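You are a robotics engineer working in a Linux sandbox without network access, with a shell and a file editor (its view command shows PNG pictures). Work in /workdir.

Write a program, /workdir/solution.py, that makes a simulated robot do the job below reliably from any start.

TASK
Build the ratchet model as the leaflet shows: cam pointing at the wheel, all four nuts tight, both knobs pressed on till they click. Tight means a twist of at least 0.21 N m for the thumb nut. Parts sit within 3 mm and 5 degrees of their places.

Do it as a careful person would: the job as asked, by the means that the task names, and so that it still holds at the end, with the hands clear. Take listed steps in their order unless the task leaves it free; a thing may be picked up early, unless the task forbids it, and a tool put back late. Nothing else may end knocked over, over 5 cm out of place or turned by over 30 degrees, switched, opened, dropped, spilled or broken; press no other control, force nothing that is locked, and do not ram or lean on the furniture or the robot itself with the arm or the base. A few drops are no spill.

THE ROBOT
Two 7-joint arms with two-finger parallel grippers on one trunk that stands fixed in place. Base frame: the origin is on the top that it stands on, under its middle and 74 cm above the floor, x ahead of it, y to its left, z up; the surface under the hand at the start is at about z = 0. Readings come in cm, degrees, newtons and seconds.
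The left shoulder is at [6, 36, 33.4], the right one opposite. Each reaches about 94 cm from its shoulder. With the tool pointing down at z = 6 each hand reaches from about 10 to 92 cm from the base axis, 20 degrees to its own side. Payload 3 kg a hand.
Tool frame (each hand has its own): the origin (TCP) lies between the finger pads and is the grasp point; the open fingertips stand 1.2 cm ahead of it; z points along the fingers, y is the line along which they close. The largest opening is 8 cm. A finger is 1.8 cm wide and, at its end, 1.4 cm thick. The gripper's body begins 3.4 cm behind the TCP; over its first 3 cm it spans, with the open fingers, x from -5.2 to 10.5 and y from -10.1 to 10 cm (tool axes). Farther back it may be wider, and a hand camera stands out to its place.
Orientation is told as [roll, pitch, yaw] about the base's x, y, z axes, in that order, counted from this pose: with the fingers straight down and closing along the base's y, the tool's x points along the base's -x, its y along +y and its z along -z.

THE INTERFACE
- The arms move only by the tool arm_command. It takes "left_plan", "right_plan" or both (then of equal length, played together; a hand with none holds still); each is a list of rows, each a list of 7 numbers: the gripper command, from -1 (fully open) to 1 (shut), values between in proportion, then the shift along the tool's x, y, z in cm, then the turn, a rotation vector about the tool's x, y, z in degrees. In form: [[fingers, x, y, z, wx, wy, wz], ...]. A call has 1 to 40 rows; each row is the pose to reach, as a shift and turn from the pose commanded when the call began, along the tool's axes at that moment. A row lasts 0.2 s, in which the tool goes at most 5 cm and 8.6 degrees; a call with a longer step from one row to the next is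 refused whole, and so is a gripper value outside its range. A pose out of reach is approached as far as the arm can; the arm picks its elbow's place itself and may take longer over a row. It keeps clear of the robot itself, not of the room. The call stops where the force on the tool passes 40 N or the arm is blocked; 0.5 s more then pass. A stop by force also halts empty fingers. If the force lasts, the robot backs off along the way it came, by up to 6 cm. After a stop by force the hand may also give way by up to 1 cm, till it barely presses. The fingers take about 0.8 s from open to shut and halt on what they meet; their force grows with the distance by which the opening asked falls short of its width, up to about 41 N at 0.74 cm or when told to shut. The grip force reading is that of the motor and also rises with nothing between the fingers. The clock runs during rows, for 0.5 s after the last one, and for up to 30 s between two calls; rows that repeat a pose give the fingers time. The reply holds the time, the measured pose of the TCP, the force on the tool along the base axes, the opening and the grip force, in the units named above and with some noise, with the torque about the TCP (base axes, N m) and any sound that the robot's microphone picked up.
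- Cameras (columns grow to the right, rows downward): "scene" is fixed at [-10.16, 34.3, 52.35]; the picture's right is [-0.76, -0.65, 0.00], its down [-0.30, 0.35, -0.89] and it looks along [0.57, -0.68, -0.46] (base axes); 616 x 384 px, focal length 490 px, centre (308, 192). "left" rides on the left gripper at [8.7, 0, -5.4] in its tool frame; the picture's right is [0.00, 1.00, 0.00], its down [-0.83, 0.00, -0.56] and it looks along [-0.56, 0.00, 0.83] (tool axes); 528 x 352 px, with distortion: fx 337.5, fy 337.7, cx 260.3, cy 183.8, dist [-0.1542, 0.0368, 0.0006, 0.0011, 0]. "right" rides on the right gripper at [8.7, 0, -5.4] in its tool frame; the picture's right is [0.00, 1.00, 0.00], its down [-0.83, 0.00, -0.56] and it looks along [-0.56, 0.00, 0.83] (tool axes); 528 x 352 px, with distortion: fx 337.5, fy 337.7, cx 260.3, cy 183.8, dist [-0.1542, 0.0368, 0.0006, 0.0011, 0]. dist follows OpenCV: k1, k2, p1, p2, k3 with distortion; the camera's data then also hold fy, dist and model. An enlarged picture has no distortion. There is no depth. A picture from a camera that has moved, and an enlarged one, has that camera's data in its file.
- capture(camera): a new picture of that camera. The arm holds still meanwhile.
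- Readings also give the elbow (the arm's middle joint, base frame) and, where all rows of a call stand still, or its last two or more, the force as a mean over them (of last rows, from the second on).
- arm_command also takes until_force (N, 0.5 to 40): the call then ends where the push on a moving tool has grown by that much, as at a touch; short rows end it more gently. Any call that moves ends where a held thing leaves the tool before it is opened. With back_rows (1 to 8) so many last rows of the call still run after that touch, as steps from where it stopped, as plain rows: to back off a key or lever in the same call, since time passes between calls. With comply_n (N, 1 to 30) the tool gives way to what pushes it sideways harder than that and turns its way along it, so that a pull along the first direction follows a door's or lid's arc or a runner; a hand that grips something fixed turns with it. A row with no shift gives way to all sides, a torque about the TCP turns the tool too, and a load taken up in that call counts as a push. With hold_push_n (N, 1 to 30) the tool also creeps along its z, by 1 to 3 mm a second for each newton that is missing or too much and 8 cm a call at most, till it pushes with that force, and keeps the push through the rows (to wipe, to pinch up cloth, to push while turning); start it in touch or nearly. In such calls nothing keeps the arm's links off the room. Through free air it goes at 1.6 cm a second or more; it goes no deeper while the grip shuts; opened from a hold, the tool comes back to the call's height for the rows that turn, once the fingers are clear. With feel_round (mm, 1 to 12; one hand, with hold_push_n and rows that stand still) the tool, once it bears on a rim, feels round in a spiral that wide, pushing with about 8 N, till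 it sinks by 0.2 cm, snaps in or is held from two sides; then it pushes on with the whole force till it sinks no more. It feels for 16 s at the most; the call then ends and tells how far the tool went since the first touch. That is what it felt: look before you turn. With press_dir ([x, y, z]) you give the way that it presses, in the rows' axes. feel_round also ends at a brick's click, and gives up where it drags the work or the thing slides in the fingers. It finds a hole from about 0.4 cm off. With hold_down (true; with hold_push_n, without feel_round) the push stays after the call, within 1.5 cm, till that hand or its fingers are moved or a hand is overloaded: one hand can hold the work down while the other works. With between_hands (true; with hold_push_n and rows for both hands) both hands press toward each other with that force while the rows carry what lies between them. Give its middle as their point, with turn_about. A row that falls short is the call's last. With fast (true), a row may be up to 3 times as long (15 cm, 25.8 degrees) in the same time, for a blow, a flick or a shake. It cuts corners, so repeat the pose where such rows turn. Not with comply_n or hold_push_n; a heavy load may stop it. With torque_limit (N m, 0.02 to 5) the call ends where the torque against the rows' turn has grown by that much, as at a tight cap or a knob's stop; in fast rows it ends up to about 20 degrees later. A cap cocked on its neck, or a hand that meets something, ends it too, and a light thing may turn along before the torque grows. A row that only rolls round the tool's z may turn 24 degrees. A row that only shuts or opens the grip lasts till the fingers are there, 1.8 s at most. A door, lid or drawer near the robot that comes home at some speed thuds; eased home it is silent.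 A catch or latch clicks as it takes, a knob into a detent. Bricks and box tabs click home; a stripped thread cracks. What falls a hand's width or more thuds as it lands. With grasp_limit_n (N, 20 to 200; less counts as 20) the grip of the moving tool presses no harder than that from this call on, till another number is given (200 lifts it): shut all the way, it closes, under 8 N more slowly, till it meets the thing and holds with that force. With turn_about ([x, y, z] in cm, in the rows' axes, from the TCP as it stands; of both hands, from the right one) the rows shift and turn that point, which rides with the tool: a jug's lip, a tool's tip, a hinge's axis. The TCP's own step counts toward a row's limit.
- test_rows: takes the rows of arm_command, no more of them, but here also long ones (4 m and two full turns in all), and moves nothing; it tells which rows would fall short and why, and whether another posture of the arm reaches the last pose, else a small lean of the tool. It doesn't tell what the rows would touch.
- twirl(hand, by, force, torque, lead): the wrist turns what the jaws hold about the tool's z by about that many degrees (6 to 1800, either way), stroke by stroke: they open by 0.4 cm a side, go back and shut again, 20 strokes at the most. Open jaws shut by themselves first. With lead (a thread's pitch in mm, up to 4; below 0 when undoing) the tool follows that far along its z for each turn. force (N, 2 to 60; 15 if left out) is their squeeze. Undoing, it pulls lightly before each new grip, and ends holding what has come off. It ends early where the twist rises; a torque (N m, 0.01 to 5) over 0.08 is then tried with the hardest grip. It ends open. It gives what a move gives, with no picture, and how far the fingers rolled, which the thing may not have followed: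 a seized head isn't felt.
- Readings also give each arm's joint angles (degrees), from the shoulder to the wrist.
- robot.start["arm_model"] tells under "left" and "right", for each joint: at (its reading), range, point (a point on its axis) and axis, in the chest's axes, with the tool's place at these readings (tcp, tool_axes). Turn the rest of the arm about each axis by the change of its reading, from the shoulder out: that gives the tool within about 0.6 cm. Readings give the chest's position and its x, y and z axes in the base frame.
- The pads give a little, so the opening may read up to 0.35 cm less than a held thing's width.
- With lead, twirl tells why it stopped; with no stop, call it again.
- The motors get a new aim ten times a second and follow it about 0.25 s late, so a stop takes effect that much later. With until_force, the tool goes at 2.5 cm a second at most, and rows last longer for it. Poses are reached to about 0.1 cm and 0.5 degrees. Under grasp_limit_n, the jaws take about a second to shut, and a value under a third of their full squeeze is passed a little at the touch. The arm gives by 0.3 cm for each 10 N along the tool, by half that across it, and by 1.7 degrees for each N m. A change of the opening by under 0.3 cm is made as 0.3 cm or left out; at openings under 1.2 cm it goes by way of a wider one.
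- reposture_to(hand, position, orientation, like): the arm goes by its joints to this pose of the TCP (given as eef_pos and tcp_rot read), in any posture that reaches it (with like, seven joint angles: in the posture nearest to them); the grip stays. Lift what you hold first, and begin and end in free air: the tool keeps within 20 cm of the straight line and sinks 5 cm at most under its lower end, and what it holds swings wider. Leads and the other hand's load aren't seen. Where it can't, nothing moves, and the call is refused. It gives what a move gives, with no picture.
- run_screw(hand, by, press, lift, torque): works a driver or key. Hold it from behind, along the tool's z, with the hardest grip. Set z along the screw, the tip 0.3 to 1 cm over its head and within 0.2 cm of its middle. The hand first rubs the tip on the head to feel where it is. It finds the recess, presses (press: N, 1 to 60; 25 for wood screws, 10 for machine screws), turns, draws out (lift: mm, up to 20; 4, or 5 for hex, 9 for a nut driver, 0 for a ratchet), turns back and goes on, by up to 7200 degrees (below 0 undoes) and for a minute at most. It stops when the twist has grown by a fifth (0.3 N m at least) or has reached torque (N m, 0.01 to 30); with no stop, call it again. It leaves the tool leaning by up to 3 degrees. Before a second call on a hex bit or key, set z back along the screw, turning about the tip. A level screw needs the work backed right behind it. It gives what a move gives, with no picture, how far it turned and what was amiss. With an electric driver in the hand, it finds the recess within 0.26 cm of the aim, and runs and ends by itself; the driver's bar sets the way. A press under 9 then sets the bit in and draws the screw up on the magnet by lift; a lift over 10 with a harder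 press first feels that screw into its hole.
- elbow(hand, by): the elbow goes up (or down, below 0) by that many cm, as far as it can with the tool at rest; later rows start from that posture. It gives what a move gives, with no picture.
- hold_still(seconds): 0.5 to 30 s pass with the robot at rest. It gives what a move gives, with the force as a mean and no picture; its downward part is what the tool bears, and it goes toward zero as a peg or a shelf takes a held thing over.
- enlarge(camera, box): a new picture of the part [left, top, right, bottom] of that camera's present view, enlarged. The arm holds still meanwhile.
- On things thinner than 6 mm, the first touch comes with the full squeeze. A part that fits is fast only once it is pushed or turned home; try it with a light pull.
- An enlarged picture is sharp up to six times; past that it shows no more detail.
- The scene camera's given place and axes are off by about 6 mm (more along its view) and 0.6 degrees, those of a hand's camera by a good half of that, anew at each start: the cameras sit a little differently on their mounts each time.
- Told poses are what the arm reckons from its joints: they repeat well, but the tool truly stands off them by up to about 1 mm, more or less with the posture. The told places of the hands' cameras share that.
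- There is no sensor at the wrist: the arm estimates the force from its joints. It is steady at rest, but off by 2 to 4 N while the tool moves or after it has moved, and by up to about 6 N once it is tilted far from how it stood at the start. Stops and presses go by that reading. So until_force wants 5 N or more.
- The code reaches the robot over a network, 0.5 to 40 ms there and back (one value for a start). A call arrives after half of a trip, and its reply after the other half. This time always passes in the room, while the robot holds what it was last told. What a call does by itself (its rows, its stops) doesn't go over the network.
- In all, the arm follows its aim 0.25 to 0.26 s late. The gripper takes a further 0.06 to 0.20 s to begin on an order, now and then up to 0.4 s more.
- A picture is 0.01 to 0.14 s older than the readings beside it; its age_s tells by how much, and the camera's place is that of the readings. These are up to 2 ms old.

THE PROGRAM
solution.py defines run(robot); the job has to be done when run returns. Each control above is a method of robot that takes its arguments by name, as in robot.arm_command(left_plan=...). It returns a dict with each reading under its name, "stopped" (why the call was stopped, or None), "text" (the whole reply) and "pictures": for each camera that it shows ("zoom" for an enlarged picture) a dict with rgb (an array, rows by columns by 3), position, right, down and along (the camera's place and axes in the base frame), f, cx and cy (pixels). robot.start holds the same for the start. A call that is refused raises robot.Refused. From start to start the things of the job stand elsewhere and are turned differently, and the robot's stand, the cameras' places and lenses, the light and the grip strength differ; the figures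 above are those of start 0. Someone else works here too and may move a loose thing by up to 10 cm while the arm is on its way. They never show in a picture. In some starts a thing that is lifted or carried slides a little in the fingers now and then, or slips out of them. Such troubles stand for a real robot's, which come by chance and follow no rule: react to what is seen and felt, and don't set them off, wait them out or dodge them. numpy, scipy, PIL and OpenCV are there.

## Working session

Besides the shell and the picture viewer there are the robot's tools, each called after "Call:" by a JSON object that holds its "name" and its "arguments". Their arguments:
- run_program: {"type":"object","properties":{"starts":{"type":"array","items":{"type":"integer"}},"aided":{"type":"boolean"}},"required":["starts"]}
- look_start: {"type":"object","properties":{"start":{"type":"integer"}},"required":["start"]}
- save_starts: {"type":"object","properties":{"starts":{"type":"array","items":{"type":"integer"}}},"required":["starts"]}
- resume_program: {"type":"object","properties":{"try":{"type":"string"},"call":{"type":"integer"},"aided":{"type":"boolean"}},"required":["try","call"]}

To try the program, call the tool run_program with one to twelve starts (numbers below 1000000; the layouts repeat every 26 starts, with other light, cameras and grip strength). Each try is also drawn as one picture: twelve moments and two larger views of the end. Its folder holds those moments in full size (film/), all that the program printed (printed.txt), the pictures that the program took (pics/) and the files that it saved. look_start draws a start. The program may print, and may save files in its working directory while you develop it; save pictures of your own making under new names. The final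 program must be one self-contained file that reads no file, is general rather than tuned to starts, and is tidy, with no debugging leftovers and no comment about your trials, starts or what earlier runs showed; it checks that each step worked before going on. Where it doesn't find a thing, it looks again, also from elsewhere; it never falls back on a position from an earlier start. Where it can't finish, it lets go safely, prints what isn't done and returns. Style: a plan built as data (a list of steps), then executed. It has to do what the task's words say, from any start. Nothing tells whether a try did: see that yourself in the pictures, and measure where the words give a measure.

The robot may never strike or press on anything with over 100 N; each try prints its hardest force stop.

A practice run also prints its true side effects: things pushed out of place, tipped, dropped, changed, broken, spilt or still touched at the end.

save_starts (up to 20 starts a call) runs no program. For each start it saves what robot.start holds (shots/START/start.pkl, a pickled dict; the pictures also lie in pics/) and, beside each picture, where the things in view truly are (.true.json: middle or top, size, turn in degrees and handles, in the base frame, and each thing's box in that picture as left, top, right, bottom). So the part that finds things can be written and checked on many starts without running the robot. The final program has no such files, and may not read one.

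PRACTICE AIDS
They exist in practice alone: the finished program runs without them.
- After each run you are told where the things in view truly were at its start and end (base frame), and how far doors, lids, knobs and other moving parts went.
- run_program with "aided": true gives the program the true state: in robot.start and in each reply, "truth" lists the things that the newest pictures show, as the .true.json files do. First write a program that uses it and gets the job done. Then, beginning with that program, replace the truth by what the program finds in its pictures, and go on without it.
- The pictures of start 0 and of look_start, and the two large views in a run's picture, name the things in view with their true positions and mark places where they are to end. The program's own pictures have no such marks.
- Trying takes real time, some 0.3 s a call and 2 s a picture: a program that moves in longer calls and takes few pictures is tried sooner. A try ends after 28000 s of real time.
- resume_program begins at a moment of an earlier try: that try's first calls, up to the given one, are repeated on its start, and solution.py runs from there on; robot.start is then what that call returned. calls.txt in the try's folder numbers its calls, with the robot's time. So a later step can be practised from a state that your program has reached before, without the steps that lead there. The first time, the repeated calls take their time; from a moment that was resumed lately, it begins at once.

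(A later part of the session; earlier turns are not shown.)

```bash
cd /workdir && cat dev/build.py dev/tail_log.py dev/off.py dev/study.py dev/haul.py dev/ck.py dev/lo.py dev/why.py dev/maps.py; ls; ls runs | tail -20
```

```text
import sys,glob
# usage: build.py [extra tail file]; without: the final program
src=''.join(open(f).read() for f in sorted(glob.glob('/workdir/src/[0-9]*.py')))
open('/workdir/dev/lib.py','w').write(src+'DEBUG=None\n')
for t in sys.argv[1:]: src+='\n\n'+open(t).read()
open('/workdir/solution.py','w').write(src)
import os,pickle,time,traceback,glob,copy,builtins
np.set_printoptions(suppress=True,precision=2,linewidth=200)
def pack(v):
    return dict(png=cv2.imencode('.jpg',v.rgb,[1,96])[1],tool=v.tool,opening=v.opening,joints=v.joints,other=v.other_joints,focal=v.focal,middle=v.middle,side=v.camera.arm.side,mount=v.camera.mount.copy(),tint=v.camera.tint)
LOG=[]; B=None; CK=[]; CLOCK=[0]; TRUTH=[[]]; DBG=open('dbg.txt','w'); NOTES=[]
def print(*a):
    builtins.print('%4.0f'%CLOCK[0],*a,file=DBG,flush=True)
    if a and not str(a[0]).startswith((' ','=')): NOTES.append('%.0f %s'%(CLOCK[0],' '.join(map(str,a))))
WORD={'base':'base','bush':'bush','wheel':'wheel','green pawl':'green','red pawl':'red m','cam':'cam','spring block':'block','spacer':'spacer','cover':'model cover','thumb nut':'nut','yellow knob':'yellow k','purple knob':'purple'}
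def true_of(kind,frame):
    c=[t for t in TRUTH[0] if WORD[kind.name] in t['name']]
    return min(c,key=lambda t:length(np.array(t['centre'])-frame[:3,3]),default=None)
def DEBUG(tag,views,kind,frame,matches):
    LOG.append(dict(tag=tag,clock=CLOCK[0],views=[pack(v) for v in (views[:1] if tag=='identify' else views)],kind=kind.name,frame=frame,things=[(t.kind.name,t.frame) for t in B.room.things],matches=[(m.kind.name,m.frame,m.support,m.shown,m.score) for m in matches if m],truth=TRUTH[0]))
    m=max(filter(None,matches),key=lambda m:m.score,default=None)
    if not m: return
    t=true_of(m.kind,m.frame)
    print('  ',len(LOG)-1,tag,m.kind.name,np.r_[m.frame[:3,3],yaw_of(m.frame)],'d',np.r_[(m.frame-frame)[:3,3],wrapped(yaw_of(m.frame)-yaw_of(frame))],'%.2f/%.2f'%(m.support,m.shown),'' if not t else 'T %s %s t%s'%(t['centre'],t['yaw'],t.get('tilt')))
_read=Arm.read
def _r(self,reply):
    CLOCK[0]=reply['clock']
    if reply.get('stopped') and 'as much as was asked' not in reply['stopped']: print('   STOP',reply['stopped'][:110])
    if 'heard' in reply.get('text',''): print('   SOUND',reply['text'].split('heard')[1][:40].split('\n')[0])
    return _read(self,reply)
Arm.read=_r
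_cut=Camera.cut
def _k(self,box):
    reply=self.arm.robot.enlarge(camera=self.arm.side,box=[int(e) for e in box]); TRUTH[0]=reply.get('truth',[]); return View(reply['pictures']['zoom'],self)
Camera.cut=_k
_take=Builder.take
def _t(self,w):
    print('  take',w.thing.kind.name,w.arm.side,'lean %.0f lift %.1f cost %.0f/%.0f'%((180-tilt_of(w.take.tool))*np.sign(w.take.tool[2,0]),w.take.lift,w.take.cost,w.put.cost),'ROUGH'*w.rough); _take(self,w); print('   width',w.arm.width)
Builder.take=_t
def state(B):
    return dict(things=[(t.kind.name,t.frame,t.support,t.seat) for t in B.room.things],walls=list(B.room.walls),fixtures=B.room.fixtures,cams=[(a.camera.mount,a.camera.tint,a.camera.calibrated) for a in B.arms],
      data=[{k:v for k,v in a.camera.data.items() if k!='rgb'} for a in B.arms],joints=B.arms[0].joints.copy(),fingers=[a.fingers for a in B.arms],clock=CLOCK[0],arm=B.arms.index(B.arm))
def checkpoint(i):
    B.arms[0].call('hold_still',seconds=0.55); CK.append(dict(step=i,**state(B))); print('== step',i,PLAN[i].words if i<len(PLAN) else '')
def restore(robot):
    for f in sorted(glob.glob('/workdir/runs/*/ckpt.pkl'))[::-1]:
        if f.split('start')[-1].split('/')[0]!=os.getcwd().split('start')[-1]: continue
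        for c in sorted(pickle.load(open(f,'rb')),key=lambda c:abs(c['clock']-robot.start['clock'])):
            if abs(c['clock']-robot.start['clock'])<2+.03*c['clock'] and length(Chain('right').tool(c['joints'])[:3,3]-robot.start['right_eef_pos'])<1.5:
                print('restored',f[14:17],c['step'],c['clock'],robot.start['clock'])
                robot.start['pictures']={s:dict(d,rgb=np.zeros((352,528,3),'u1')) for s,d in zip(('right','left'),c['data'])}
                B=Builder(robot); KN={k.name:k for k in KINDS}; B.arm=B.arms[c['arm']]
                B.room.things=[Thing(KN[n],f,s,seat) for n,f,s,seat in c['things']]; B.room.walls=c['walls']; B.room.fixtures=c['fixtures']
                for a,cam,fi in zip(B.arms,c['cams'],c['fingers']): a.camera.mount,a.camera.tint,a.camera.calibrated=cam; a.fingers=fi
                B.room.update(); return B,c['step']
    raise SystemExit('no checkpoint %s %s'%(robot.start['clock'],robot.start['right_eef_pos']))
def dump():
    if B.scene.stations: pickle.dump([[pack(v) for v in g] for g in B.scene.stations],open('survey.pkl','wb'))
    pickle.dump(dict(log=LOG,**state(B)),open('log.pkl','wb')); pickle.dump(CK,open('ckpt.pkl','wb'))
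def run(robot):
    global B
    t=time.time(); i=0
    if robot.start['clock']>0: B,i=restore(robot)
    else: B=Builder(robot)
    try:
        for i in range(i,min(len(PLAN),int(globals().get('LAST',99)))):
            if i: checkpoint(i)
            if B.attempt(PLAN[i]): print('GAVE UP',i); break
            if i==0 and B.scene.missing(): print('missing',[k.name for k in B.scene.missing()])
        else: print('DONE')
    except Exception: print(traceback.format_exc()[-420:])
    print('real %.0fs'%(time.time()-t)); dump(); builtins.print(' | '.join(NOTES)[-900:])
import sys,time,pickle,glob,json,re; sys.path.insert(0,'/workdir/dev')
from lib import *
from mont import mont
np.set_printoptions(precision=2,suppress=True,linewidth=170)
class Obj: pass
def world(s):
    r=Obj(); r.start=pickle.load(open(f'/workdir/shots/{s%26}/start.pkl','rb')); r.Refused=RuntimeError
    room=Room(); R=Arm(r,'right',room); L=Arm(r,'left',room); R.other,L.other=L,R
    return room,{'right':Camera(R),'left':Camera(L)}
def unpack(d,cams):
    v=View.__new__(View); v.camera=cams[d['side']]; v.tool=d['tool']; v.opening=d['opening']; v.joints=d['joints']; v.other_joints=d['other']
    v.rgb=cv2.imdecode(d['png'],1); v.size=np.array(v.rgb.shape[1::-1]); v.focal=d['focal']; v.middle=d['middle']
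    return v
def survey(s):
    f=sorted(glob.glob(f'/workdir/runs/*_start{s}/survey.pkl'))[-1]
    room,cams=world(s)
    return room,cams,[[unpack(d,cams) for d in g] for g in pickle.load(open(f,'rb'))]
def bgr(v,gain=1): return np.clip(v.rgb[:,:,::-1]*float(gain),0,255).astype('u1').copy()
def truth(s):
    seen={}
    for f in glob.glob(f'/workdir/shots/{s%26}/pics/*.true.json'):
        d=json.load(open(f))
        for t in (d if isinstance(d,list) else d.get('things',d)): seen[(t['name'],tuple(t['centre']))]=t
    return list(seen.values())
def overlay(v,kind,frame,others=(),gain=1.3,k=1,reach=0.1):
    im=bgr(v,gain)
    if k!=1: im=cv2.resize(im,None,fx=k,fy=k,interpolation=cv2.INTER_CUBIC)
    e=find_edges(v,kind,frame,others,reach)
    if len(e.points)==0: return im
    ok=e.strong&(np.abs(e.misses(frame))<np.hypot(.05,1.2*e.scales))
    for (u,w),o in zip((v.project(carry(frame,e.points))+.5)*k-.5,ok): cv2.circle(im,(int(round(u)),int(round(w))),1,(0,255,0) if o else (0,0,255),-1)
    return im
KN={k.name:k for k in KINDS}
def lastrun(s): return sorted(glob.glob(f'/workdir/runs/*_start{s}'))[-1]
def mapimg(s,D):
    room,cams,G=survey(s); top=0;n=0
    for g in G:
        a,seen=flatten(g,lambda v:v.smooth,MAP); top=top+a*seen[...,None]; n=n+seen
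    im=np.clip(top/np.maximum(n,1)[...,None]*1.3,0,255)[...,::-1].astype('u1').copy()
    f=D['fixtures']>0; im[f]=im[f]*0.6+np.array([0,0,90])
    for nrm,o in D['walls']: im[np.abs(MAP[...,:2]@nrm-o)<.2]=(0,255,255)
    for name,fr,*_ in D["things"]:
        for p in KN[name].prisms:
            cv2.polylines(im,[np.int32(cell_of(carry(fr,p.corners([0])))[:,::-1]*16)],True,(255,255,0),1,shift=4)
    return im[::-1,::-1].copy()
def loadlog(s):
    D=pickle.load(open((s if isinstance(s,str) else lastrun(s))+'/log.pkl','rb')); return D
def logviews(l,s=0):
    room,cams=world(s); vs=[unpack(d,cams) for d in l['views']]
    vs[0].camera.mount=l['views'][0]['mount'].copy(); vs[0].camera.tint=l['views'][0]['tint']; return vs
def logover(l,i=-1,gain=1.3):
    vs=logviews(l); m=max(l['matches'],key=lambda m:m[4]) if l['matches'] else (l['kind'],l['frame'],0,0)
    oth=[Thing(KN[n],f) for n,f in l['things'] if not (n==m[0] and apart(f,m[1])<1.5)]
    im=overlay(vs[i],KN[m[0]],m[1],oth,gain); cv2.putText(im,'%s %s %.2f'%(l['tag'],m[0],m[2]),(3,14),0,.5,(0,255,255),1); return im
def builder(run,step=None):
    d=sorted(glob.glob('/workdir/runs/%s*'%run))[-1]; s=int(d.split('start')[-1])
    c=loadlog(d) if step is None else [c for c in pickle.load(open(d+'/ckpt.pkl','rb')) if c['step']==step][0]
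    r=Obj(); r.start=pickle.load(open(f'/workdir/shots/{s%26}/start.pkl','rb')); r.Refused=RuntimeError
    B=Builder(r); B.room.things=[Thing(KN[n],f,s,seat) for n,f,s,seat in c['things']]; B.room.walls=c['walls']; B.room.fixtures=c['fixtures']
    for a in B.arms: a.joints=a.rest.copy()
    B.room.update(); return B
def rundir(run): return sorted(glob.glob('/workdir/runs/%s*'%run))[-1]
from off import *
import lib,os
if 'G' in os.environ: lib.BODY_GUARD=float(os.environ['G'])
EXTRA={0:[('cover',42.5,-17,-90)],10:[('cover',42.5,13,-90)],6:[('red pawl',18.8,-69.0,82)],11:[('cam',14.9,14.8,-45)],12:[('cam',28.8,5.2,-55)],14:[('spring block',14.3,-47.6,143)],20:[('spring block',24.95,-80.9,-43)]}
def setup(s):
    c=pickle.load(open(f'/workdir/v/map{s}.pkl','rb'))
    r=Obj(); r.start=pickle.load(open(f'/workdir/shots/{s%26}/start.pkl','rb')); r.Refused=RuntimeError
    B=Builder(r); B.room.things=[Thing(KN[n],f,su) for n,f,su,_ in c['things']]; B.room.walls=c['walls']; B.room.fixtures=c['fixtures']
    for n,x,y,a in EXTRA.get(s,[]):
        if KN[n] in B.scene.missing(): B.room.things.append(Thing(KN[n],upright(x,y,0,a)))
    for a in B.arms: a.joints=a.rest.copy()
    B.room.update(); return B
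def tag(w): 
    l=180-tilt_of(w.take.tool); l*=-np.sign(w.take.tool[2,0]) if 0 else np.sign(w.take.tool[2,0]+1e-9)
    return '%s%.0f%s'%(w.arm.side[0],l,'~'*w.rough+'_'*(w.take.lift<5))
def study(s):
    B=setup(s); out=[]; t0=time.time()
    for i,step in enumerate(PLAN):
        t=[t for t in B.scene.things(step.kind) if t.seat is None][0]; goal=B.base.frame@step.seat
        pl=Planner(B.room,t); leans=(0,) if step.kind is NUT else LEANS
        w=next(pl.ways(B.arms,t.frame,[goal],leans),None); n=step.kind.name[:3]
        if w is None:
            w=next(pl.relays(B.arms,goal,leans),None)
            if w: out.append('%s>%s'%(n,tag(w)))
            else:
                put=any(any(pl.puts(a,grip_for(t.kind,y,l),[goal])) for a in B.arms for l in leans for y in t.kind.closing or (0,))
                out.append('!%d%s%s'%(i,n,' take%s'%t.frame[:2,3].round(0) if put else ' put'))
        elif 180-tilt_of(w.take.tool)>13 or w.arm.side=='left' or w.take.lift<5: out.append('%s:%s'%(n,tag(w)))
        t.seat=step.seat; t.frame=goal
    return '%d (%.0fs) '%(s,time.time()-t0)+' '.join(sorted(out,key=lambda o:o[0]=='!'))
if __name__=='__main__':
    from multiprocessing import Pool
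    for l in Pool(2).imap(study,[int(a) for a in sys.argv[1:]] or range(26)): print(l,flush=True)
from study import *
def drag(B,need,o,relay=True):
    for k in range(4):
        c=crowding(B.room,B.arms,[B.base.frame],need)[0]
        if c==0: break
        h=next(hauls(B.room,B.arms,B.base,need),None)
        if not h: o.append('NONE %.1f'%c); break
        n=round(length(h.shift)); f=drawn_along(B.base.frame,h.post,h.shift/n,n)[-1]
        o.append('[%.0f c%.1f %s%s %s %.0f°'%(need[1],c,h.arm.side[0],'M'*int(h.post[2]<4),h.shift[:2].round(0),wrapped(yaw_of(f)-yaw_of(B.base.frame))))
        for t in h.blockers:
            w=next(Planner(B.room,t).relays(B.arms,None,LEANS,h.swept),None)
            o.append(t.kind.name[:3]+('' if w else '!!!'))
            if w: t.frame=levelled(w.put.tool@inverse(w.take.tool)@t.frame)
            else: t.frame=upright(70,40)
        o[-1]+=']'
        B.base.frame=f
        for t in B.room.things:
            if t.seat is not None: t.frame=f@t.seat
def one(s):
    B=setup(s); out=[]; t0=time.time()
    for i,step in enumerate(PLAN):
        need={0:ROOM_FOR_WORKS,7:ROOM_FOR_SPACERS,12:ROOM_FOR_NUTS}.get(i)
        if need: drag(B,need,out)
        t=[t for t in B.scene.things(step.kind) if t.seat is None][0]; goal=B.base.frame@step.seat
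        if FULL:
          pl=Planner(B.room,t); leans=(0,) if step.kind is NUT else LEANS
          w=next(pl.ways(B.arms,t.frame,[goal],leans),None); n=step.kind.name[:3]
          if w is None:
            w=next(pl.relays(B.arms,goal,leans),None)
            if w: out.append('%s>%s'%(n,tag(w)))
            else:
                put=any(any(pl.puts(a,grip_for(t.kind,y,l),[goal])) for a in B.arms for l in leans for y in t.kind.closing or (0,))
                out.append('!!!%d%s%s'%(i,n,' take%s'%t.frame[:2,3].round(0) if put else ' put'))
          elif 180-tilt_of(w.take.tool)>13 or w.arm.side=='left' or w.take.lift<5: out.append('%s:%s'%(n,tag(w)))
        t.seat=step.seat; t.frame=goal
    return '%d (%.0fs) '%(s,time.time()-t0)+' '.join(out)
FULL='F' in os.environ
if __name__=='__main__':
  from multiprocessing import Pool
  for l in Pool(2).imap(one,[int(a) for a in sys.argv[1:]] or range(26)): print(l,flush=True)
import sys,re,glob
d=sorted(glob.glob('/workdir/runs/%s*'%sys.argv[1]))[-1]
calls=[l.split() for l in open(d+'/calls.txt') if 'hold_still' in l]
import pickle; steps=[(c['clock'],c['step']) for c in pickle.load(open(d+'/ckpt.pkl','rb'))]
print(d[14:],' '.join('%s:%s'%(n,min(calls,key=lambda c:abs(float(c[1])-float(t)))[0]) for t,n in steps))
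# lo.py RUN tag[,tag] [kind] [first] [count] : montage of logged views
from off import *
D=loadlog(rundir(sys.argv[1])); tags=sys.argv[2].split(','); kind=sys.argv[3] if len(sys.argv)>3 else ''
L=[l for l in D['log'] if (l['tag'] in tags or tags==['all']) and (kind in l['kind'] or kind=='-')]
a=int(sys.argv[4]) if len(sys.argv)>4 else 0; n=int(sys.argv[5]) if len(sys.argv)>5 else 6
ims=[cv2.resize(logover(l),(528,352)) for l in L[a:][:n]]; print(len(L),[l['views'][0]['side'] for l in L[a:][:n]])
c=min(3,len(ims)) if len(ims)!=4 else 2
while len(ims)%c: ims.append(ims[0]*0)
cv2.imwrite('/workdir/v/a.png',np.vstack([np.hstack(ims[i:i+c]) for i in range(0,len(ims),c)]))
from study import *
import collections
def terms(arm,q):
    # the single terms of Arm.gap
    import lib; keep=np.min; got=[]
    def spy(a,*k,**kw):
        if isinstance(a,list) and len(a)==7: got.append(np.array(a))
        return keep(a,*k,**kw)
    np.min=spy
    try: arm.gap(q,working=True,other=arm.other.rest)
    finally: np.min=keep
    return got[-1]
N='table wall mast other outer body fore'.split()
def why(s,name,xy,leans=(-30,-24,-12,0,24,36,48,52,57),rough=None):
    B=setup(s); t=min((t for t in B.room.things if t.kind.name.startswith(name)),key=lambda t:length(t.frame[:2,3]-xy)); k=t.kind
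    for st in PLAN:
        if st.kind is k: break
        u=[u for u in B.scene.things(st.kind) if u.seat is None][0]; u.seat=st.seat; u.frame=B.base.frame@st.seat
    pl=Planner(B.room,t); rough=len(k.closing)==2; out=[]
    for lean in leans:
        best=(-99,'hand')
        for yaw in range(0,360,15):
            tool=t.frame@grip_for(k,yaw,lean,rough)
            if all(pl.hand_cost(tool,o,[t]) is None for o in ([4.6,6.2,8] if rough else [k.width+.8])): continue
            for arm in B.arms:
                q=arm.chain.postures(tool)
                if not len(q): best=max(best,(-50,'ik')); continue
                T=terms(arm,q); g=T.min(0); i=g.argmax()
                if g[i]>.6:
                  for i in np.flatnonzero(g>.6)[::3]:
                    p=arm.chain.follow(q[i],raised(tool,10.5))
                    if p is None: best=max(best,(.61,'follow'))
                    else: T=terms(arm,p); best=max(best,(T.min()+10,'lift-'+N[T.min(1).argmin()]+arm.side[0]))
                else: best=max(best,(g[i],N[T[:,i].argmin()]))
        out.append('%d:%s'%(lean,best[1])+('%.1f'%best[0] if -50<best[0]<.6 else '(%.1f)'%(best[0]-10) if best[0]>1 else ''))
    print(s,name,t.frame[:2,3].round(0),' '.join(out))
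if __name__=='__main__':
  for a in [(0,'bush',(20,-37)),(0,'spa',(64,-72)),(2,'spa',(66,-63)),(3,'spr',(12,-47)),(5,'bush',(9,0)),(10,'spr',(15,-44)),(11,'bush',(0,0)),(11,'gre',(0,0)),(11,'thu',(50,-56)),(14,'spr',(14,-48)),(15,'red',(0,0)),(15,'spa',(22,-48)),(18,'bush',(0,0)),(22,'bush',(0,0)),(22,'yel',(0,0)),(24,'red',(0,0))]: why(*a)
from off import *
def charted(s):
    D=loadlog(sorted(glob.glob(f'/workdir/runs/*_start{s}/survey.pkl'))[-1][:-11]); room,cams,G=survey(s)
    cams['right'].mount,cams['right'].tint,_=D['cams'][0]; sc=Scene(room); sc.stations=G
    room.things=[Thing(KN[n],f,su) for n,f,su,_ in D['things']]; sc.chart(); D['fixtures']=room.fixtures; D['walls']=room.walls
    return D
if __name__=='__main__':
    ss=[int(a) for a in sys.argv[1:]] or range(26); ims=[]
    for s in ss:
        D=charted(s); pickle.dump({k:v for k,v in D.items() if k!='log'},open(f'/workdir/v/map{s}.pkl','wb'))
        im=mapimg(s,D); j=int(600-(D['walls'][0][1]+100)*4); im=np.pad(im,((0,0),(100,20),(0,0)))[:330,j-320:j+112]; im=cv2.resize(im,None,fx=.66,fy=.66,interpolation=cv2.INTER_AREA)
        cv2.putText(im,'%d %.0f'%(s,-D['walls'][1][1]),(5,210),0,.5,(0,255,255),1); ims.append(im)
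    n=6; rows=[np.hstack(ims[i:i+n]+[ims[0]*0]*(n-len(ims[i:i+n]))) for i in range(0,len(ims),n)]
    cv2.imwrite('/workdir/v/a.png',np.vstack(rows))
dev
pics
runs
shots
solution.py
src
start0
v
040_start19
040_start20
040_start21
040_start22
040_start23
041_start24
041_start25
042_start4
043_start7
044_start7
045_start7
046_start7
047_start22
048_start22
049_start22
050_start22
050_start4
050_start7
051_start4
052_start22
```

```bash
cd /workdir && ls runs/050_start7 && cut -c1-190 runs/050_start7/dbg.txt | grep -v identify | sed -n '1,400p' | awk 'NR<60 || (NR>120 && NR<175)'
```

```text
calls.txt
ckpt.pkl
dbg.txt
film
film.png
log.pkl
pics
printed.txt
solution.py
survey.pkl
  67    41 calibrate base [ 30.35 -10.06   0.06 -91.2 ] d [-0.1  -0.18  0.    0.13] 1.00/1.00 T [30.5, -10.0, 3.7] -91.0 t0
  69 == step 1 make room for the works
  70 == step 2 put the bush on the main post
  70   take bush right lean 12 lift 10.5 cost 56/20 
  80    42 hover bush [ 19.96 -26.03   0.     6.26] d [0.03 0.02 0.   5.37] 0.99/1.00 T [20.0, -26.0, 0.5] 1.0 t0
  86    43 grasp bush [ 19.95 -25.96   0.    -5.34] d [-0.01  0.07  0.   -6.23] 0.97/1.00 T [20.0, -26.0, 0.5] 1.0 t0
  90    width 2.48
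 100    44 hold bush [ 30.42  -6.25  10.49 118.58] d [-0.03  0.01 -0.02 -0.01] 0.77/0.72 T [30.5, -6.3, 10.9] 118.0 t0
 100    45 base base [ 30.38 -10.05   0.13 -91.19] d [0.03 0.01 0.07 0.01] 1.00/0.82 T [30.5, -10.0, 3.7] -91.0 t0
 103    46 hold bush [ 30.35  -6.25   5.2  119.09] d [-0.    0.   -0.   -0.01] 0.68/0.73 T [30.5, -6.3, 5.7] 119.0 t0
 103    47 base base [ 30.36 -10.04   0.11 -91.21] d [-0.03  0.   -0.02 -0.02] 0.96/0.89 T [30.5, -10.0, 3.7] -91.0 t0
 107    down -0.08 [-1.1 -1.   1.4]
 112    48 base base [ 30.36 -10.04   0.09 -91.15] d [ 0.    0.01 -0.01  0.07] 1.00/0.90 T [30.5, -10.0, 3.7] -91.0 t0
 112    49 placed bush [ 30.44  -6.23   1.6  117.79] d [ 0.    0.01 -0.1  -1.06] 0.93/0.63 T [30.6, -6.2, 2.1] 118.0 t0
 112    placed [ 0.   -0.01 -0.1  -1.06]
 113 == step 3 put the wheel on the bush
 113   take wheel right lean 0 lift 10.5 cost 17/8 
 120    50 hover wheel [18.71  9.59 -0.    0.52] d [-0.12 -0.04 -0.   -0.77] 0.79/1.00 T [18.9, 9.6, 2.5] -116.0 t0
 125    51 grasp wheel [18.7   9.64 -0.01  3.09] d [-0.01  0.05 -0.01  1.81] 0.74/0.82 T [18.9, 9.6, 2.5] -116.0 t0
 129    width 1.55
 133    52 hold wheel [30.46 -6.2  10.55 58.65] d [ 0.05  0.06  0.03 -0.03] 0.74/0.70 T [30.5, -6.3, 13.0] -58.0 t0
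 133    53 base base [ 30.39 -10.05   0.1  -91.11] d [ 0.03 -0.01  0.    0.03] 1.00/0.58 T [30.5, -10.0, 3.7] -91.0 t0
 136    54 hold wheel [30.48 -6.25  5.2  59.15] d [ 0.01  0.01  0.01 -0.  ] 0.74/0.70 T [30.6, -6.4, 7.6] -58.0 t0
 136    55 base base [ 30.35  -9.99   0.07 -91.12] d [-0.04  0.05 -0.03 -0.01] 0.83/0.85 T [30.5, -10.0, 3.7] -91.0 t0
 140    down 0.05 [ 0.3 -0.4 -0.8]
 145    56 base base [ 30.37 -10.02   0.1  -91.12] d [ 0.02 -0.02  0.03  0.  ] 1.00/0.93 T [30.5, -10.0, 3.7] -91.0 t0
 145    57 placed wheel [30.43 -6.25  2.71 57.96] d [-0.01 -0.04  0.01 -0.92] 0.75/1.00 T [30.5, -6.3, 5.1] -58.0 t0
 145    placed [-0.04 -0.01  0.01 -0.92]
 146 == step 4 put the green pawl on its pin
 146   take green pawl right lean 0 lift 4.5 cost 41/16 
 156    58 hover green pawl [ 34.2  -35.     0.02 -15.4 ] d [-0.01  0.15  0.02  0.43] 1.00/1.00 T [32.1, -34.5, 1.1] -17.0 t0
 159    59 grasp green pawl [ 34.16 -35.     0.01 -15.63] d [-0.04 -0.   -0.   -0.23] 0.99/0.67 T [32.1, -34.5, 1.1] -17.0 t0
 162    width 1.91
 170    60 hold green pawl [ 33.37 -14.8   10.5  -91.65] d [ 0.06  0.08 -0.02 -0.34] 1.00/0.41 T [33.5, -12.7, 11.6] -92.0 t0
 170    61 base base [ 30.33 -10.07   0.11 -91.21] d [-0.04 -0.05  0.01 -0.1 ] 0.99/0.72 T [30.5, -10.0, 3.7] -91.0 t0
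 173    62 hold green pawl [ 33.23 -14.96   4.57 -91.53] d [-0.    0.   -0.   -0.48] 1.00/0.41 T [33.4, -12.9, 5.7] -92.0 t0
 173    63 base base [ 30.33 -10.06   0.11 -91.2 ] d [ 0.    0.01 -0.    0.01] 0.96/0.76 T [30.5, -10.0, 3.7] -91.0 t0
 178    down -0.12 [0.3 1.4 2. ]
 182    64 base base [ 30.34 -10.04   0.09 -91.19] d [ 0.01  0.01 -0.02  0.02] 1.00/0.80 T [30.5, -10.0, 3.7] -91.0 t0
 182    65 placed green pawl [ 33.23 -14.9    1.63 -90.05] d [-0.01  0.   -0.06  1.14] 0.96/0.86 T [33.4, -12.7, 2.7] -91.0 t0
 182    placed [-0.   -0.01 -0.06  1.14]
 183 == step 5 put the red pawl on its pin
 183   take red pawl right lean 0 lift 10.5 cost 12/31 
 189    66 hover red pawl [ 49.15 -39.26   0.01 -95.81] d [-0.06  0.13  0.01  0.14] 0.97/1.00 T [49.4, -37.2, 1.1] -95.0 t0
 194    67 grasp red pawl [ 49.18 -39.17  -0.03 -96.29] d [ 0.03  0.09 -0.04 -0.48] 0.98/0.67 T [49.4, -37.2, 1.1] -95.0 t0
 198    width 1.91
 208    68 hold red pawl [ 27.28 -14.65  10.49 -89.94] d [ 0.05  0.13 -0.02  1.05] 1.00/0.41 T [27.3, -12.6, 11.5] -90.0 t0
 208    69 base base [ 30.39  -9.97   0.12 -91.17] d [0.05 0.07 0.03 0.02] 1.00/0.73 T [30.5, -10.0, 3.7] -91.0 t0
 212    70 hold red pawl [ 27.29 -14.7    4.51 -91.17] d [ 0.    0.02 -0.02  0.27] 1.00/0.42 T [27.4, -12.7, 5.6] -91.0 t0
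 212    71 base base [ 30.38  -9.97   0.08 -91.21] d [-0.01  0.   -0.04 -0.04] 0.96/0.78 T [30.5, -10.0, 3.7] -91.0 t0
 216    down -0.09 [-1.7  1.4  1.4]
 220    72 base base [ 30.39  -9.98   0.11 -91.21] d [ 0.01 -0.01  0.03 -0.  ] 1.00/0.80 T [30.5, -10.0, 3.7] -91.0 t0
 220    73 placed red pawl [ 27.29 -14.71   1.63 -91.9 ] d [ 0.    0.01 -0.08 -0.7 ] 0.99/0.86 T [27.4, -12.6, 2.7] -91.0 t0
 220    placed [-0.01  0.   -0.08 -0.7 ]
 221 == step 6 put the cam between the pawls, pointing at the wheel
 221   take cam right lean -22 lift 10.5 cost 21/47 
 230    74 hover cam [ 27.84  25.99   0.02 -43.7 ] d [-0.15  0.1   0.02 -0.41] 0.96/1.00 T [27.6, 26.4, 2.9] -44.0 t0
 235    75 grasp cam [ 27.8   25.93   0.1  -43.93] d [-0.04 -0.06  0.08 -0.23] 0.97/0.78 T [27.6, 26.4, 2.9] -44.0 t0
 239    width 1.13
 393    placed [-0.05 -0.02 -0.01  4.08]
 395 == step 12 put the spacer on stud 3
 395   take spacer right lean 0 lift 10.5 cost 18/21 
 403    114 hover spacer [43.21 -9.05  0.    1.3 ] d [-0.03  0.08  0.    1.88] 0.87/0.94 T [43.3, -9.1, 1.9] -157.0 t0
 408    115 grasp spacer [43.15 -8.93  0.01 -0.03] d [-0.07  0.11  0.01  0.55] 0.68/0.71 T [43.3, -9.1, 1.9] -157.0 t0
 412    width 1.7
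 419    116 hold spacer [ 24.64  -0.85  10.47 179.03] d [ 0.03 -0.01 -0.02  0.01] 0.86/0.41 T [24.8, -0.9, 12.3] 23.0 t0
 419    117 base base [ 30.34  -9.98   0.11 -91.21] d [-0.06 -0.03 -0.07  0.  ] 1.00/0.68 T [30.5, -10.0, 3.7] -91.0 t0
 422    118 hold spacer [ 24.56  -0.8    8.14 178.56] d [ 0.03 -0.02 -0.02 -0.07] 0.81/0.42 T [24.7, -0.8, 9.9] 22.0 t0
 422    119 base base [ 30.33  -9.98   0.11 -91.18] d [-0.01  0.    0.    0.03] 0.99/0.68 T [30.5, -10.0, 3.7] -91.0 t0
 428    down -0.04 [-0.9  1.1  2.4]
 432    120 base base [ 30.34 -10.01   0.13 -91.14] d [ 0.01 -0.03  0.02  0.04] 1.00/0.75 T [30.5, -10.0, 3.7] -91.0 t0
 432    121 placed spacer [  24.49   -0.93    1.68 -174.79] d [-0.03 -0.04 -0.05  6.36] 0.82/0.61 T [24.7, -0.9, 3.5] 23.0 t0
 432    placed [ 0.03  0.04 -0.05  6.36]
 434 == step 13 put the spacer on stud 4
 434   take spacer right lean 0 lift 10.5 cost 17/11 
 439    122 hover spacer [ 39.66 -40.07  -0.    -4.56] d [-0.14  0.1  -0.   -4.06] 0.95/0.93 T [39.8, -40.1, 1.9] -46.0 t0
 444    123 grasp spacer [ 39.67 -40.01  -0.03   7.87] d [ 0.02  0.06 -0.03  8.37] 0.50/0.73 T [39.8, -40.1, 1.9] -46.0 t0
 449    width 1.7
 458    124 hold spacer [ 36.55  -0.96  10.59 -15.94] d [0.05 0.12 0.11 0.06] 0.95/0.41 T [36.6, -1.1, 12.4] -62.0 t0
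 458    125 base base [ 30.42 -10.01   0.13 -91.16] d [ 0.07 -0.   -0.   -0.02] 0.99/0.66 T [30.5, -10.0, 3.7] -91.0 t0
 460    126 hold spacer [ 36.62  -1.14   8.16 -15.98] d [ 0.05  0.05  0.04 -0.03] 0.95/0.43 T [36.7, -1.3, 9.9] -62.0 t0
 460    127 base base [ 30.4  -10.     0.11 -91.16] d [-0.01  0.01 -0.02  0.  ] 0.98/0.67 T [30.5, -10.0, 3.7] -91.0 t0
 466    down 0.03 [-1.1  0.   2.5]
 471    128 base base [ 30.38 -10.01   0.12 -91.21] d [-0.03 -0.    0.02 -0.06] 1.00/0.74 T [30.5, -10.0, 3.7] -91.0 t0
 471    129 placed spacer [ 36.6   -1.15   1.71 -13.42] d [ 0.03 -0.01 -0.01  2.79] 0.82/0.61 T [36.7, -1.2, 3.5] -62.0 t0
 471    placed [ 0.03 -0.   -0.01  2.79]
 472 == step 14 put the cover on the spacers
 472   take cover right lean 0 lift 10.5 cost 18/21 
 477    130 hover cover [ 42.82  14.53   0.   -93.39] d [-0.11  0.1   0.   -0.01] 0.78/1.00 T [43.0, 14.5, 1.2] -94.0 t0
 482    131 grasp cover [ 42.6   14.55   0.03 -93.11] d [-0.22  0.02  0.03  0.29] 0.87/0.37 T [43.0, 14.5, 1.2] -94.0 t0
 486    width 0.99
 489    132 hold cover [ 30.45 -10.    10.5  -91.29] d [ 0.03  0.05 -0.01  0.14] 0.88/0.41 T [30.7, -10.0, 11.5] -92.0 t0
 489    133 base base [ 30.36 -10.06   0.06 -91.21] d [-0.01 -0.06 -0.06  0.01] 1.00/0.80 T [30.5, -10.0, 3.7] -91.0 t0
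 492    134 hold cover [ 30.39 -10.04   8.39 -91.26] d [ 0.    0.   -0.02  0.12] 0.89/0.42 T [30.7, -10.1, 9.4] -92.0 t0
 492    135 base base [ 30.35 -10.03   0.07 -91.17] d [-0.01  0.03  0.01  0.03] 1.00/0.81 T [30.5, -10.0, 3.7] -91.0 t0
 495    down 1.57 [-1.5 -1.6  3.7]
 496    down 1.05 [-2.8  0.3 -1.2]
 498    down 0.02 [-3.2 -0.2  1.9]
 502    136 base base [ 30.35 -10.03   0.06 -91.16] d [ 0.    0.   -0.01  0.01] 1.00/0.81 T [30.5, -10.0, 3.7] -91.0 t0
 502    137 placed cover [ 30.35 -10.08   5.56 -91.3 ] d [-0.01 -0.05  0.1  -0.14] 0.80/0.65 T [30.6, -10.1, 6.6] -92.0 t0
 502    placed [ 0.05 -0.01  0.1  -0.14]
 504 == step 15 make room for the nuts
 505 == step 16 put the thumb nut on stud 1
 505   take thumb nut right lean 0 lift 10.5 cost 16/16 
 510    138 hover thumb nut [ 36.17 -27.56   0.     3.52] d [-0.06  0.1   0.    3.84] 0.73/1.00 T [36.3, -27.6, 0.8] 66.0 t0
 515    139 grasp thumb nut [ 36.16 -27.49   0.04   2.34] d [-0.    0.07  0.04  2.67] 0.87/0.97 T [36.3, -27.6, 0.8] 66.0 t0
 519    width 2.69
 522    140 hold thumb nut [ 36.14 -19.08  10.41 -15.96] d [-0.02  0.07 -0.07 -0.04] 0.93/0.67 T [36.2, -19.2, 11.2] 50.0 t0
 522    141 base base [ 30.37 -10.09   0.08 -91.16] d [ 0.02 -0.06  0.02  0.  ] 0.99/0.58 T [30.5, -10.0, 3.7] -91.0 t0
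 524    142 hold thumb nut [ 36.17 -19.28   8.11 -16.37] d [-0.   -0.   -0.   -0.01] 0.94/0.67 T [36.3, -19.4, 8.9] 50.0 t0
 524    143 base base [ 30.38 -10.1    0.15 -91.18] d [ 0.01 -0.01  0.06 -0.03] 0.99/0.58 T [30.5, -10.0, 3.7] -91.0 t0
 527    down 0.42 [-0.8  0.9  2. ]
 528    down -0.11 [-0.6  1.6  1.3]
```

```bash
cd /workdir && cut -c1-200 runs/052_start22/dbg.txt | tail -30; cat dev/tail_p.py; cut -c1-200 runs/050_start4/dbg.txt | tail -32
```

```text
  17    0 base base [ 34.84 -11.9    0.18 -93.44] d [-0.06  0.07  0.02 -0.03] 1.00/0.59 T [34.9, -12.0, 3.7] -93.0 t0
  56    STOP stopped in row 4 (right hand): the force on the tool passed its limit at 40 N (the readings are from after the
def run(robot):
    global B
    B=Builder(robot); B.clear_up(); arm=B.arms[0]; P=builtins.print
    c=pickle.load(open('/workdir/v/map22.pkl','rb')); B.room.things=[Thing({k.name:k for k in KINDS}[n],f,su) for n,f,su,_ in c['things']]; B.room.walls=c['walls']; B.room.fixtures=c['fixtures']; B.room.update()
    arm.camera.mount,arm.camera.tint,arm.camera.calibrated=c['cams'][0]; base=B.base
    way=np.array([0.707,0.707,0]); post=GRIP_ON_POSTS[4]
    tools=[upright(*carry(base.frame,post),45+s)@pose(axes=FINGERS_DOWN) for s in (90,270)]
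    take=first(Planner(B.room,base).approaches(arm,tools,[3],[4.3],[base])); grip=inverse(base.frame)@take.tool
    B.come_over(arm, take); B.measure_base([arm.camera.wide()]); B.descend(take, base.frame @ grip); P(arm.tool[:3,3],arm.force)
    def b(): return [(t['centre'],t['yaw'],t['tilt']) for t in robot.capture(camera='right')['truth'] if 'base' in t['name']]
    def step(v,n=4):
        r=arm.play([np.r_[arm.tool[:3,:3].T@v*min(k/n,1),0,0,0] for k in range(1,n+3)]); return '%s%s%s'%((arm.tool[:3,3]-p0).round(1),arm.force.round().astype(int),'S'*bool(r['stopped']))
    for lift,sgn in ((.8,1),(.5,-1),(0,1),(1.2,-1),(.5,1),(.8,-1)):
        p0=arm.tool[:3,3].copy(); r=arm.set_fingers(0); P('lift',lift,arm.width,r['right_finger_force'],step(np.array([0,0,lift])),b())
        P(' '.join(step(sgn*way*.6) for k in range(5)),arm.width,b())
        arm.set_fingers(3); arm.move(pose((*arm.tool[:2,3],p0[2]),take.tool[:3,:3]))
    arm.move(raised(arm.tool,6))
1558    215 identify purple knob [ 48.77 -42.54  -0.    -3.69] d [-0.19  0.06 -0.   -3.69] 0.49/0.83 
1561    216 identify purple knob [ 48.9  -42.56   0.01  -0.65] d [ 0.07 -0.09  0.01 -0.65] 0.72/1.00 
1561   take purple knob right lean 0 lift 10.5 cost 18/27 
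1566    217 hover purple knob [ 48.85 -42.58  -0.    -2.82] d [-0.04 -0.02 -0.01 -2.17] 0.69/1.00 
1571    218 grasp purple knob [ 48.71 -42.57   0.02  -1.36] d [-0.14  0.01  0.02 -0.7 ] 0.70/0.72 
1574 put the purple knob on its shaft: the purple knob is not where it was
1583    219 identify purple knob [ 48.79 -42.63   0.    -3.79] d [-0.12 -0.06  0.   -3.79] 0.53/0.81 
1585    220 identify purple knob [ 48.87 -42.57   0.     0.4 ] d [ 0.08 -0.2   0.    0.4 ] 0.72/1.00 
1585   take purple knob right lean 0 lift 10.5 cost 22/27 
1592    221 hover purple knob [ 48.84 -42.57  -0.     0.5 ] d [-0.03 -0.   -0.01  0.09] 0.75/1.00 
1598    222 grasp purple knob [ 48.72 -42.52   0.02   1.09] d [-0.12  0.04  0.02  0.69] 0.75/0.71 
1600 put the purple knob on its shaft: the purple knob is not where it was
1607    223 identify purple knob [ 48.8  -42.66  -0.    -4.44] d [-0.05 -0.06 -0.   -4.44] 0.30/0.80 
1610    224 identify purple knob [ 48.85 -42.58   0.     2.67] d [ 0.11 -0.14  0.    2.67] 0.69/1.00 
1610   take purple knob right lean -12 lift 10.5 cost 24/17 
1615    225 hover purple knob [ 48.74 -42.59  -0.01   2.3 ] d [-0.11 -0.   -0.01 -0.37] 0.77/1.00 
1620    226 grasp purple knob [ 48.73 -42.57   0.02   5.2 ] d [-0.01  0.01  0.03  2.53] 0.75/0.71 
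1622 put the purple knob on its shaft: the purple knob is not where it was
1630    227 identify purple knob [ 48.83 -42.64  -0.   -15.96] d [ -0.06   0.12  -0.   -15.96] 0.26/0.81 
1633    228 identify purple knob [ 48.88 -42.65   0.01   2.91] d [ 0.06 -0.22  0.01  2.91] 0.69/1.00 
1633   take purple knob right lean -12 lift 10.5 cost 23/17 
1640    229 hover purple knob [ 48.71 -42.58   0.     2.85] d [-0.17  0.07 -0.   -0.06] 0.71/1.00 
1645    230 grasp purple knob [ 48.77 -42.54   0.01  10.49] d [0.06 0.04 0.01 7.59] 0.81/0.71 
1647 put the purple knob on its shaft: the purple knob is not where it was
1655    231 identify purple knob [ 48.71 -42.66   0.01   2.82] d [-0.08  0.08  0.01  2.82] 0.54/0.80 
1658    232 identify purple knob [ 48.82 -42.71   0.     2.43] d [ 0.05 -0.2   0.    2.43] 0.74/1.00 
1658   take purple knob right lean -12 lift 10.5 cost 23/17 
1664    233 hover purple knob [ 48.7  -42.58  -0.     2.69] d [-0.12  0.13 -0.01  0.25] 0.73/1.00 
1670    234 grasp purple knob [ 48.65 -42.55   0.05   4.14] d [-0.04  0.03  0.05  1.7 ] 0.74/0.70 
1672 put the purple knob on its shaft: the purple knob is not where it was
1672 GAVE UP 26
1672 real 1212s
```

```bash
cd /workdir && grep -n "width\|purple" runs/050_start7/dbg.txt | tail -12 | cut -c1-170; grep -n "step 24" -A40 runs/050_start7/dbg.txt | cut -c1-200 | head -70; cat runs/052_start22/printed.txt | cut -c1-260
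```

```text
346:1247    192 grasp purple knob [43.87 -3.08 -0.02 17.41] d [ 0.09  0.09 -0.02  6.54] 0.31/0.74 
347:1247 put the purple knob on its shaft: the purple knob is not where it was
348:1254    193 identify purple knob [43.86 -3.07  0.   -9.75] d [-0.14  0.08  0.   -9.75] 0.44/0.80 
350:1256    195 identify purple knob [43.89 -3.08  0.01  3.46] d [ 0.2  -0.17  0.01  3.46] 0.81/1.00 
351:1256   take purple knob right lean 0 lift 10.5 cost 10/9 
352:1263    196 hover purple knob [43.81 -3.14 -0.    7.07] d [-0.08 -0.06 -0.01  3.61] 0.77/1.00 
353:1268    197 grasp purple knob [43.83 -3.06 -0.   -2.69] d [ 0.01  0.08 -0.   -6.15] 0.56/0.76 
354:1273    width 3.61
355:1281    198 hold purple knob [  30.25   -6.26   10.55 -137.59] d [-0.17  0.06  0.04  0.05] 0.66/0.47 
357:1283    200 hold purple knob [  30.55   -6.24    8.55 -137.98] d [ 0.14  0.04  0.07 -0.69] 0.65/0.51 
361:1290    203 placed purple knob [  30.36   -6.38    6.16 -139.21] d [-0.04 -0.07 -0.2  -1.93] 0.73/1.00 
363:1291 == step 27 press the purple knob on
325:1192 == step 24 put the yellow knob on its shaft
326-1192   take yellow knob right lean 0 lift 10.5 cost 10/15 
327-1198    182 hover yellow knob [ 48.73 -23.79   0.   -16.95] d [ -0.21  -0.01   0.   -10.8 ] 0.89/1.00 
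328-1204    183 grasp yellow knob [ 48.58 -23.77   0.02 -11.55] d [-0.15  0.02  0.02 -5.41] 0.70/0.83 
329-1208    width 2.5
330-1211    184 hold yellow knob [ 30.16 -12.9   10.38  72.25] d [ 0.01  0.25 -0.11 -0.01] 0.55/0.50 
331-1211    185 base base [ 30.22 -10.13   0.08 -92.32] d [-0.06  0.01 -0.04  0.13] 0.90/0.63 T [30.3, -10.1, 3.7] -93.0 t0
332-1213    186 hold yellow knob [ 30.12 -13.09   8.18  72.85] d [-0.    0.05 -0.03 -0.  ] 0.53/0.50 
333-1213    187 base base [ 30.23 -10.13   0.08 -92.3 ] d [ 0.01  0.   -0.    0.02] 0.94/0.63 T [30.3, -10.1, 3.7] -93.0 t0
334-1216    down 0.82 [-1.3  0.9  0.2]
335-1217    down -0.14 [0.2 2.7 2.7]
336-1221    188 base base [ 30.22 -10.13   0.06 -92.28] d [-0.01  0.   -0.02  0.02] 0.94/0.75 T [30.3, -10.1, 3.7] -93.0 t0
337-1221    189 placed yellow knob [ 30.15 -13.06   6.16  70.76] d [ 0.05  0.06 -0.18 -1.96] 0.89/1.00 
338-1221    placed [ 0.08 -0.02 -0.18 -1.96]
339-1222 == step 25 press the yellow knob on
340-1226    190 base base [ 30.26 -10.15   0.05 -92.31] d [ 0.04 -0.02 -0.01 -0.03] 0.91/0.70 T [30.3, -10.1, 3.7] -93.0 t0
341-1233    SOUND : snap
342-1233    pressed True [0.  1.1 2.6] [ 0.05  0.07 -0.23]
343-1237 == step 26 put the purple knob on its shaft
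344-1237   take purple knob right lean 0 lift 10.5 cost 10/5 
345-1242    191 hover purple knob [43.77 -3.17  0.   10.11] d [-0.16 -0.06  0.   -0.76] 0.78/1.00 
346-1247    192 grasp purple knob [43.87 -3.08 -0.02 17.41] d [ 0.09  0.09 -0.02  6.54] 0.31/0.74 
347-1247 put the purple knob on its shaft: the purple knob is not where it was
348-1254    193 identify purple knob [43.86 -3.07  0.   -9.75] d [-0.14  0.08  0.   -9.75] 0.44/0.80 
349-1254    194 identify cover [34.33 35.47 -0.01 93.98] d [-0.27  0.82 -0.01 93.98] 0.37/0.20 T [30.4, -10.2, 6.5] -93.0 t0
350-1256    195 identify purple knob [43.89 -3.08  0.01  3.46] d [ 0.2  -0.17  0.01  3.46] 0.81/1.00 
351-1256   take purple knob right lean 0 lift 10.5 cost 10/9 
352-1263    196 hover purple knob [43.81 -3.14 -0.    7.07] d [-0.08 -0.06 -0.01  3.61] 0.77/1.00 
353-1268    197 grasp purple knob [43.83 -3.06 -0.   -2.69] d [ 0.01  0.08 -0.   -6.15] 0.56/0.76 
354-1273    width 3.61
355-1281    198 hold purple knob [  30.25   -6.26   10.55 -137.59] d [-0.17  0.06  0.04  0.05] 0.66/0.47 
356-1281    199 base base [ 30.23 -10.07   0.08 -92.34] d [-0.02  0.08  0.03 -0.03] 1.00/0.56 T [30.3, -10.1, 3.7] -93.0 t0
357-1283    200 hold purple knob [  30.55   -6.24    8.55 -137.98] d [ 0.14  0.04  0.07 -0.69] 0.65/0.51 
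358-1283    201 base base [ 30.24 -10.07   0.08 -92.34] d [ 0.   -0.    0.   -0.01] 1.00/0.58 T [30.3, -10.1, 3.7] -93.0 t0
359-1286    down 0.01 [-0.6  1.1  2.8]
360-1290    202 base base [ 30.24 -10.1    0.08 -92.28] d [ 0.01 -0.03  0.    0.06] 0.99/0.73 T [30.3, -10.1, 3.7] -93.0 t0
361-1290    203 placed purple knob [  30.36   -6.38    6.16 -139.21] d [-0.04 -0.07 -0.2  -1.93] 0.73/1.00 
362-1290    placed [ 0.07  0.03 -0.2  -1.93]
363-1291 == step 27 press the purple knob on
364-1296    204 base base [ 30.23 -10.1    0.07 -92.35] d [-0.01  0.   -0.01 -0.06] 1.00/0.62 T [30.3, -10.1, 3.7] -93.0 t0
365-1303    SOUND : snap
[41.33 -3.24  7.38] [-0.1  1.3  1.7]
lift 0.8 0.73 35.2 [-0.1 -0.1  0.4][ -2  -2 -12] [([34.9, -12.0, 3.8], -93.0, 1)]
[0.3 0.2 0.3][ -3  -4 -13] [0.8 0.7 0.4][ -4  -2 -13] [1.2 1.2 0.3][ -4  -2 -12] [1.6 1.5 0.3][ -4  -4 -13] [2.  2.  0.4][ -4  -4 -12] 0.73 [([36.8, -9.9, 3.8], -94.0, 1)]
lift 0.5 0.73 34.9 [-0.1 -0.1  0. ][ -2  -2 -12] [([36.8, -9.9, 3.7], -94.0, 0)]
[-0.2 -0.1  0.4][ 4  7 -8] [-0.6 -0.6  0.4][ 4  7 -8] [-1.1 -1.   0.4][ 4  8 -7] [-1.5 -1.5  0.4][ 4  9 -8] [-2.  -1.8  0.4][ 3  6 -8] 0.73 [([35.2, -11.8, 3.8], -92.0, 1)]
lift 0 0.72 34.8 [0.2 0.2 0.1][5 6 0] [([35.2, -11.8, 3.7], -92.0, 0)]
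[0.2 0.2 0.1][-9 -8  7] [0.4 0.4 0. ][-13 -12   7] [0.7 0.6 0. ][-1  0  1]S [0.9 0.7 0. ][-11 -10   6] [1.2 1.1 0. ][-11 -13   8] 0.72 [([36.0, -10.8, 3.7], -94.0, 0)]
lift 1.2 0.73 34.7 [-0.2 -0.3  0.6][ -2  -2 -12] [([36.2, -10.6, 4.0], -94.0, 2)]
[-0.4 -0.3  1. ][  1   3 -10] [-0.6 -0.7  1.1][  4   6 -10] [-1.1 -1.1  1.1][ 4  8 -8] [-1.6 -1.5  1.1][ 4  6 -9] [-2.  -1.9  1.1][ 4  7 -8] 0.73 [([34.8, -12.2, 4.3], -92.0, 3)]
lift 0.5 0.72 35.1 [0.1 0.2 0.3][ 4  7 -6] [([34.4, -12.4, 3.7], -92.0, 0)]
[0.2 0.2 0.2][-7 -5 -3] [0.6 0.6 0.1][-6 -6 -6] [1.  1.  0.1][-6 -6 -6] [1.5 1.5 0.1][-6 -6 -6] [1.9 1.8 0.1][-7 -6 -4] 0.72 [([36.0, -10.6, 3.7], -93.0, 0)]
lift 0.8 0.72 35.3 [-0.2 -0.2  0.2][ -4  -2 -13] [([36.1, -10.6, 3.8], -93.0, 1)]
[-0.4 -0.3  0.5][  2   4 -10] [-0.6 -0.6  0.8][ 4  8 -8] [-1.1 -1.   0.7][ 5  8 -8] [-1.5 -1.5  0.7][ 3  7 -7] [-2.  -1.9  0.6][ 4  6 -9] 0.72 [([34.6, -12.3, 4.0], -92.0, 2)]
```

```bash
cd /workdir && export OMP_NUM_THREADS=1 OPENBLAS_NUM_THREADS=1 && python3 dev/build.py && cd dev && python3 lo.py 050_start4 hover,grasp purple 0 4; grep -n "twists" -B2 -A2 ../runs/050_start7/dbg.txt | cut -c1-200 | head -30
```

```text
12 ['right', 'right', 'right', 'right']
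215- 613    stroke 297/305 z 7.60 [-7.5  2.5  6.9] [  30.    4.   -0. -166.    1.  169.  154.] 0.06
216- 623    stroke 297/305 z 7.53 [-6.8  3.1  6.8] [  30.    4.   -1. -166.   -2.  169.  158.] 0.02
217: 640    twists -26 idle 0.07 [-0.12  0.09  0.01 -0.06  0.1  -0.07 -0.08  0.2  -0.03  0.19  0.28  0.3 ] [-0.5 -3.8  2.6]
218- 645    147 base base [ 30.27 -10.13   0.12 -91.84] d [-0.04 -0.06  0.04 -0.4 ] 1.00/0.53 T [30.4, -10.1, 3.7] -92.0 t0
219- 645    148 placed thumb nut [ 35.97 -19.32   6.01 -29.07] d [ -0.    -0.     0.01 -12.22] 0.76/1.00 T [36.0, -19.3, 6.6] 30.0 t0
--
247- 803    STOP stopped in row 6 (right hand): the torque grew by the amount asked; the commanded pose is now the measured one
248- 803    stroke 74/293 z 7.51 [-0.1  1.   1.2] [   8.   15.   45. -154.  146.  198.  -34.] 0.06
249: 818    twists -99 idle 0.03 [0.17 0.44 0.49 0.13 0.11 0.16 0.14 0.14 0.33 0.35 0.25 0.06] [-2.8  3.3  0.1]
250- 823    158 base base [ 30.23 -10.08   0.12 -92.18] d [-0.06 -0.04 -0.02 -0.25] 0.97/0.42 T [30.3, -10.1, 3.7] -93.0 t0
251- 823    159 placed thumb nut [  23.89  -18.85    5.97 -153.04] d [ 0.    0.   -0.03 -0.86] 0.94/1.00 T [23.9, -18.9, 6.6] 14.0 t0
--
281- 980    STOP stopped in row 5 (right hand): the torque grew by the amount asked; the commanded pose is now the measured one
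282- 980    stroke 63/299 z 7.60 [-0.6  1.2  2.4] [  56.    9.    6. -156.   -3.  165.  -75.] 0.11
283: 994    twists -88 idle 0.04 [0.18 0.26 0.55 0.43 0.22 0.27 0.13 0.11 0.1  0.3  0.13 0.2 ] [0.4 1.7 3.1]
284- 999    169 base base [ 30.28 -10.13   0.13 -91.99] d [ 0.09 -0.05 -0.    0.18] 1.00/0.29 T [30.3, -10.1, 3.7] -92.0 t0
285- 999    170 placed thumb nut [  24.6    -0.9     5.93 -171.08] d [-0.    0.02 -0.09 -4.09] 0.82/1.00 T [24.6, -0.9, 6.6] 142.0 t0
--
319-1170    STOP stopped in row 7 (right hand): the torque grew by the amount asked; the commanded pose is now the measured one
320-1170    stroke 119/299 z 7.51 [-0.6  0.8  2.7] [  68.   17.  -17. -144.   15.  160.  -22.] 0.03
321:1186    twists 16 idle 0.09 [ 0.22  0.3   0.23  0.07 -0.13  0.37  0.06  0.05  0.09  0.18  0.37  0.28] [ 0.9  1.7 -2.6]
322-1191    180 base base [ 30.29 -10.14   0.12 -92.45] d [ 0.07 -0.04  0.01 -0.48] 1.00/0.41 T [30.3, -10.1, 3.7] -93.0 t0
323-1191    181 placed thumb nut [ 36.66  -1.41   5.98 -36.91] d [-0.01 -0.   -0.02 10.55] 0.77/1.00 T [24.8, -0.8, 6.6] 142.0 t0
```

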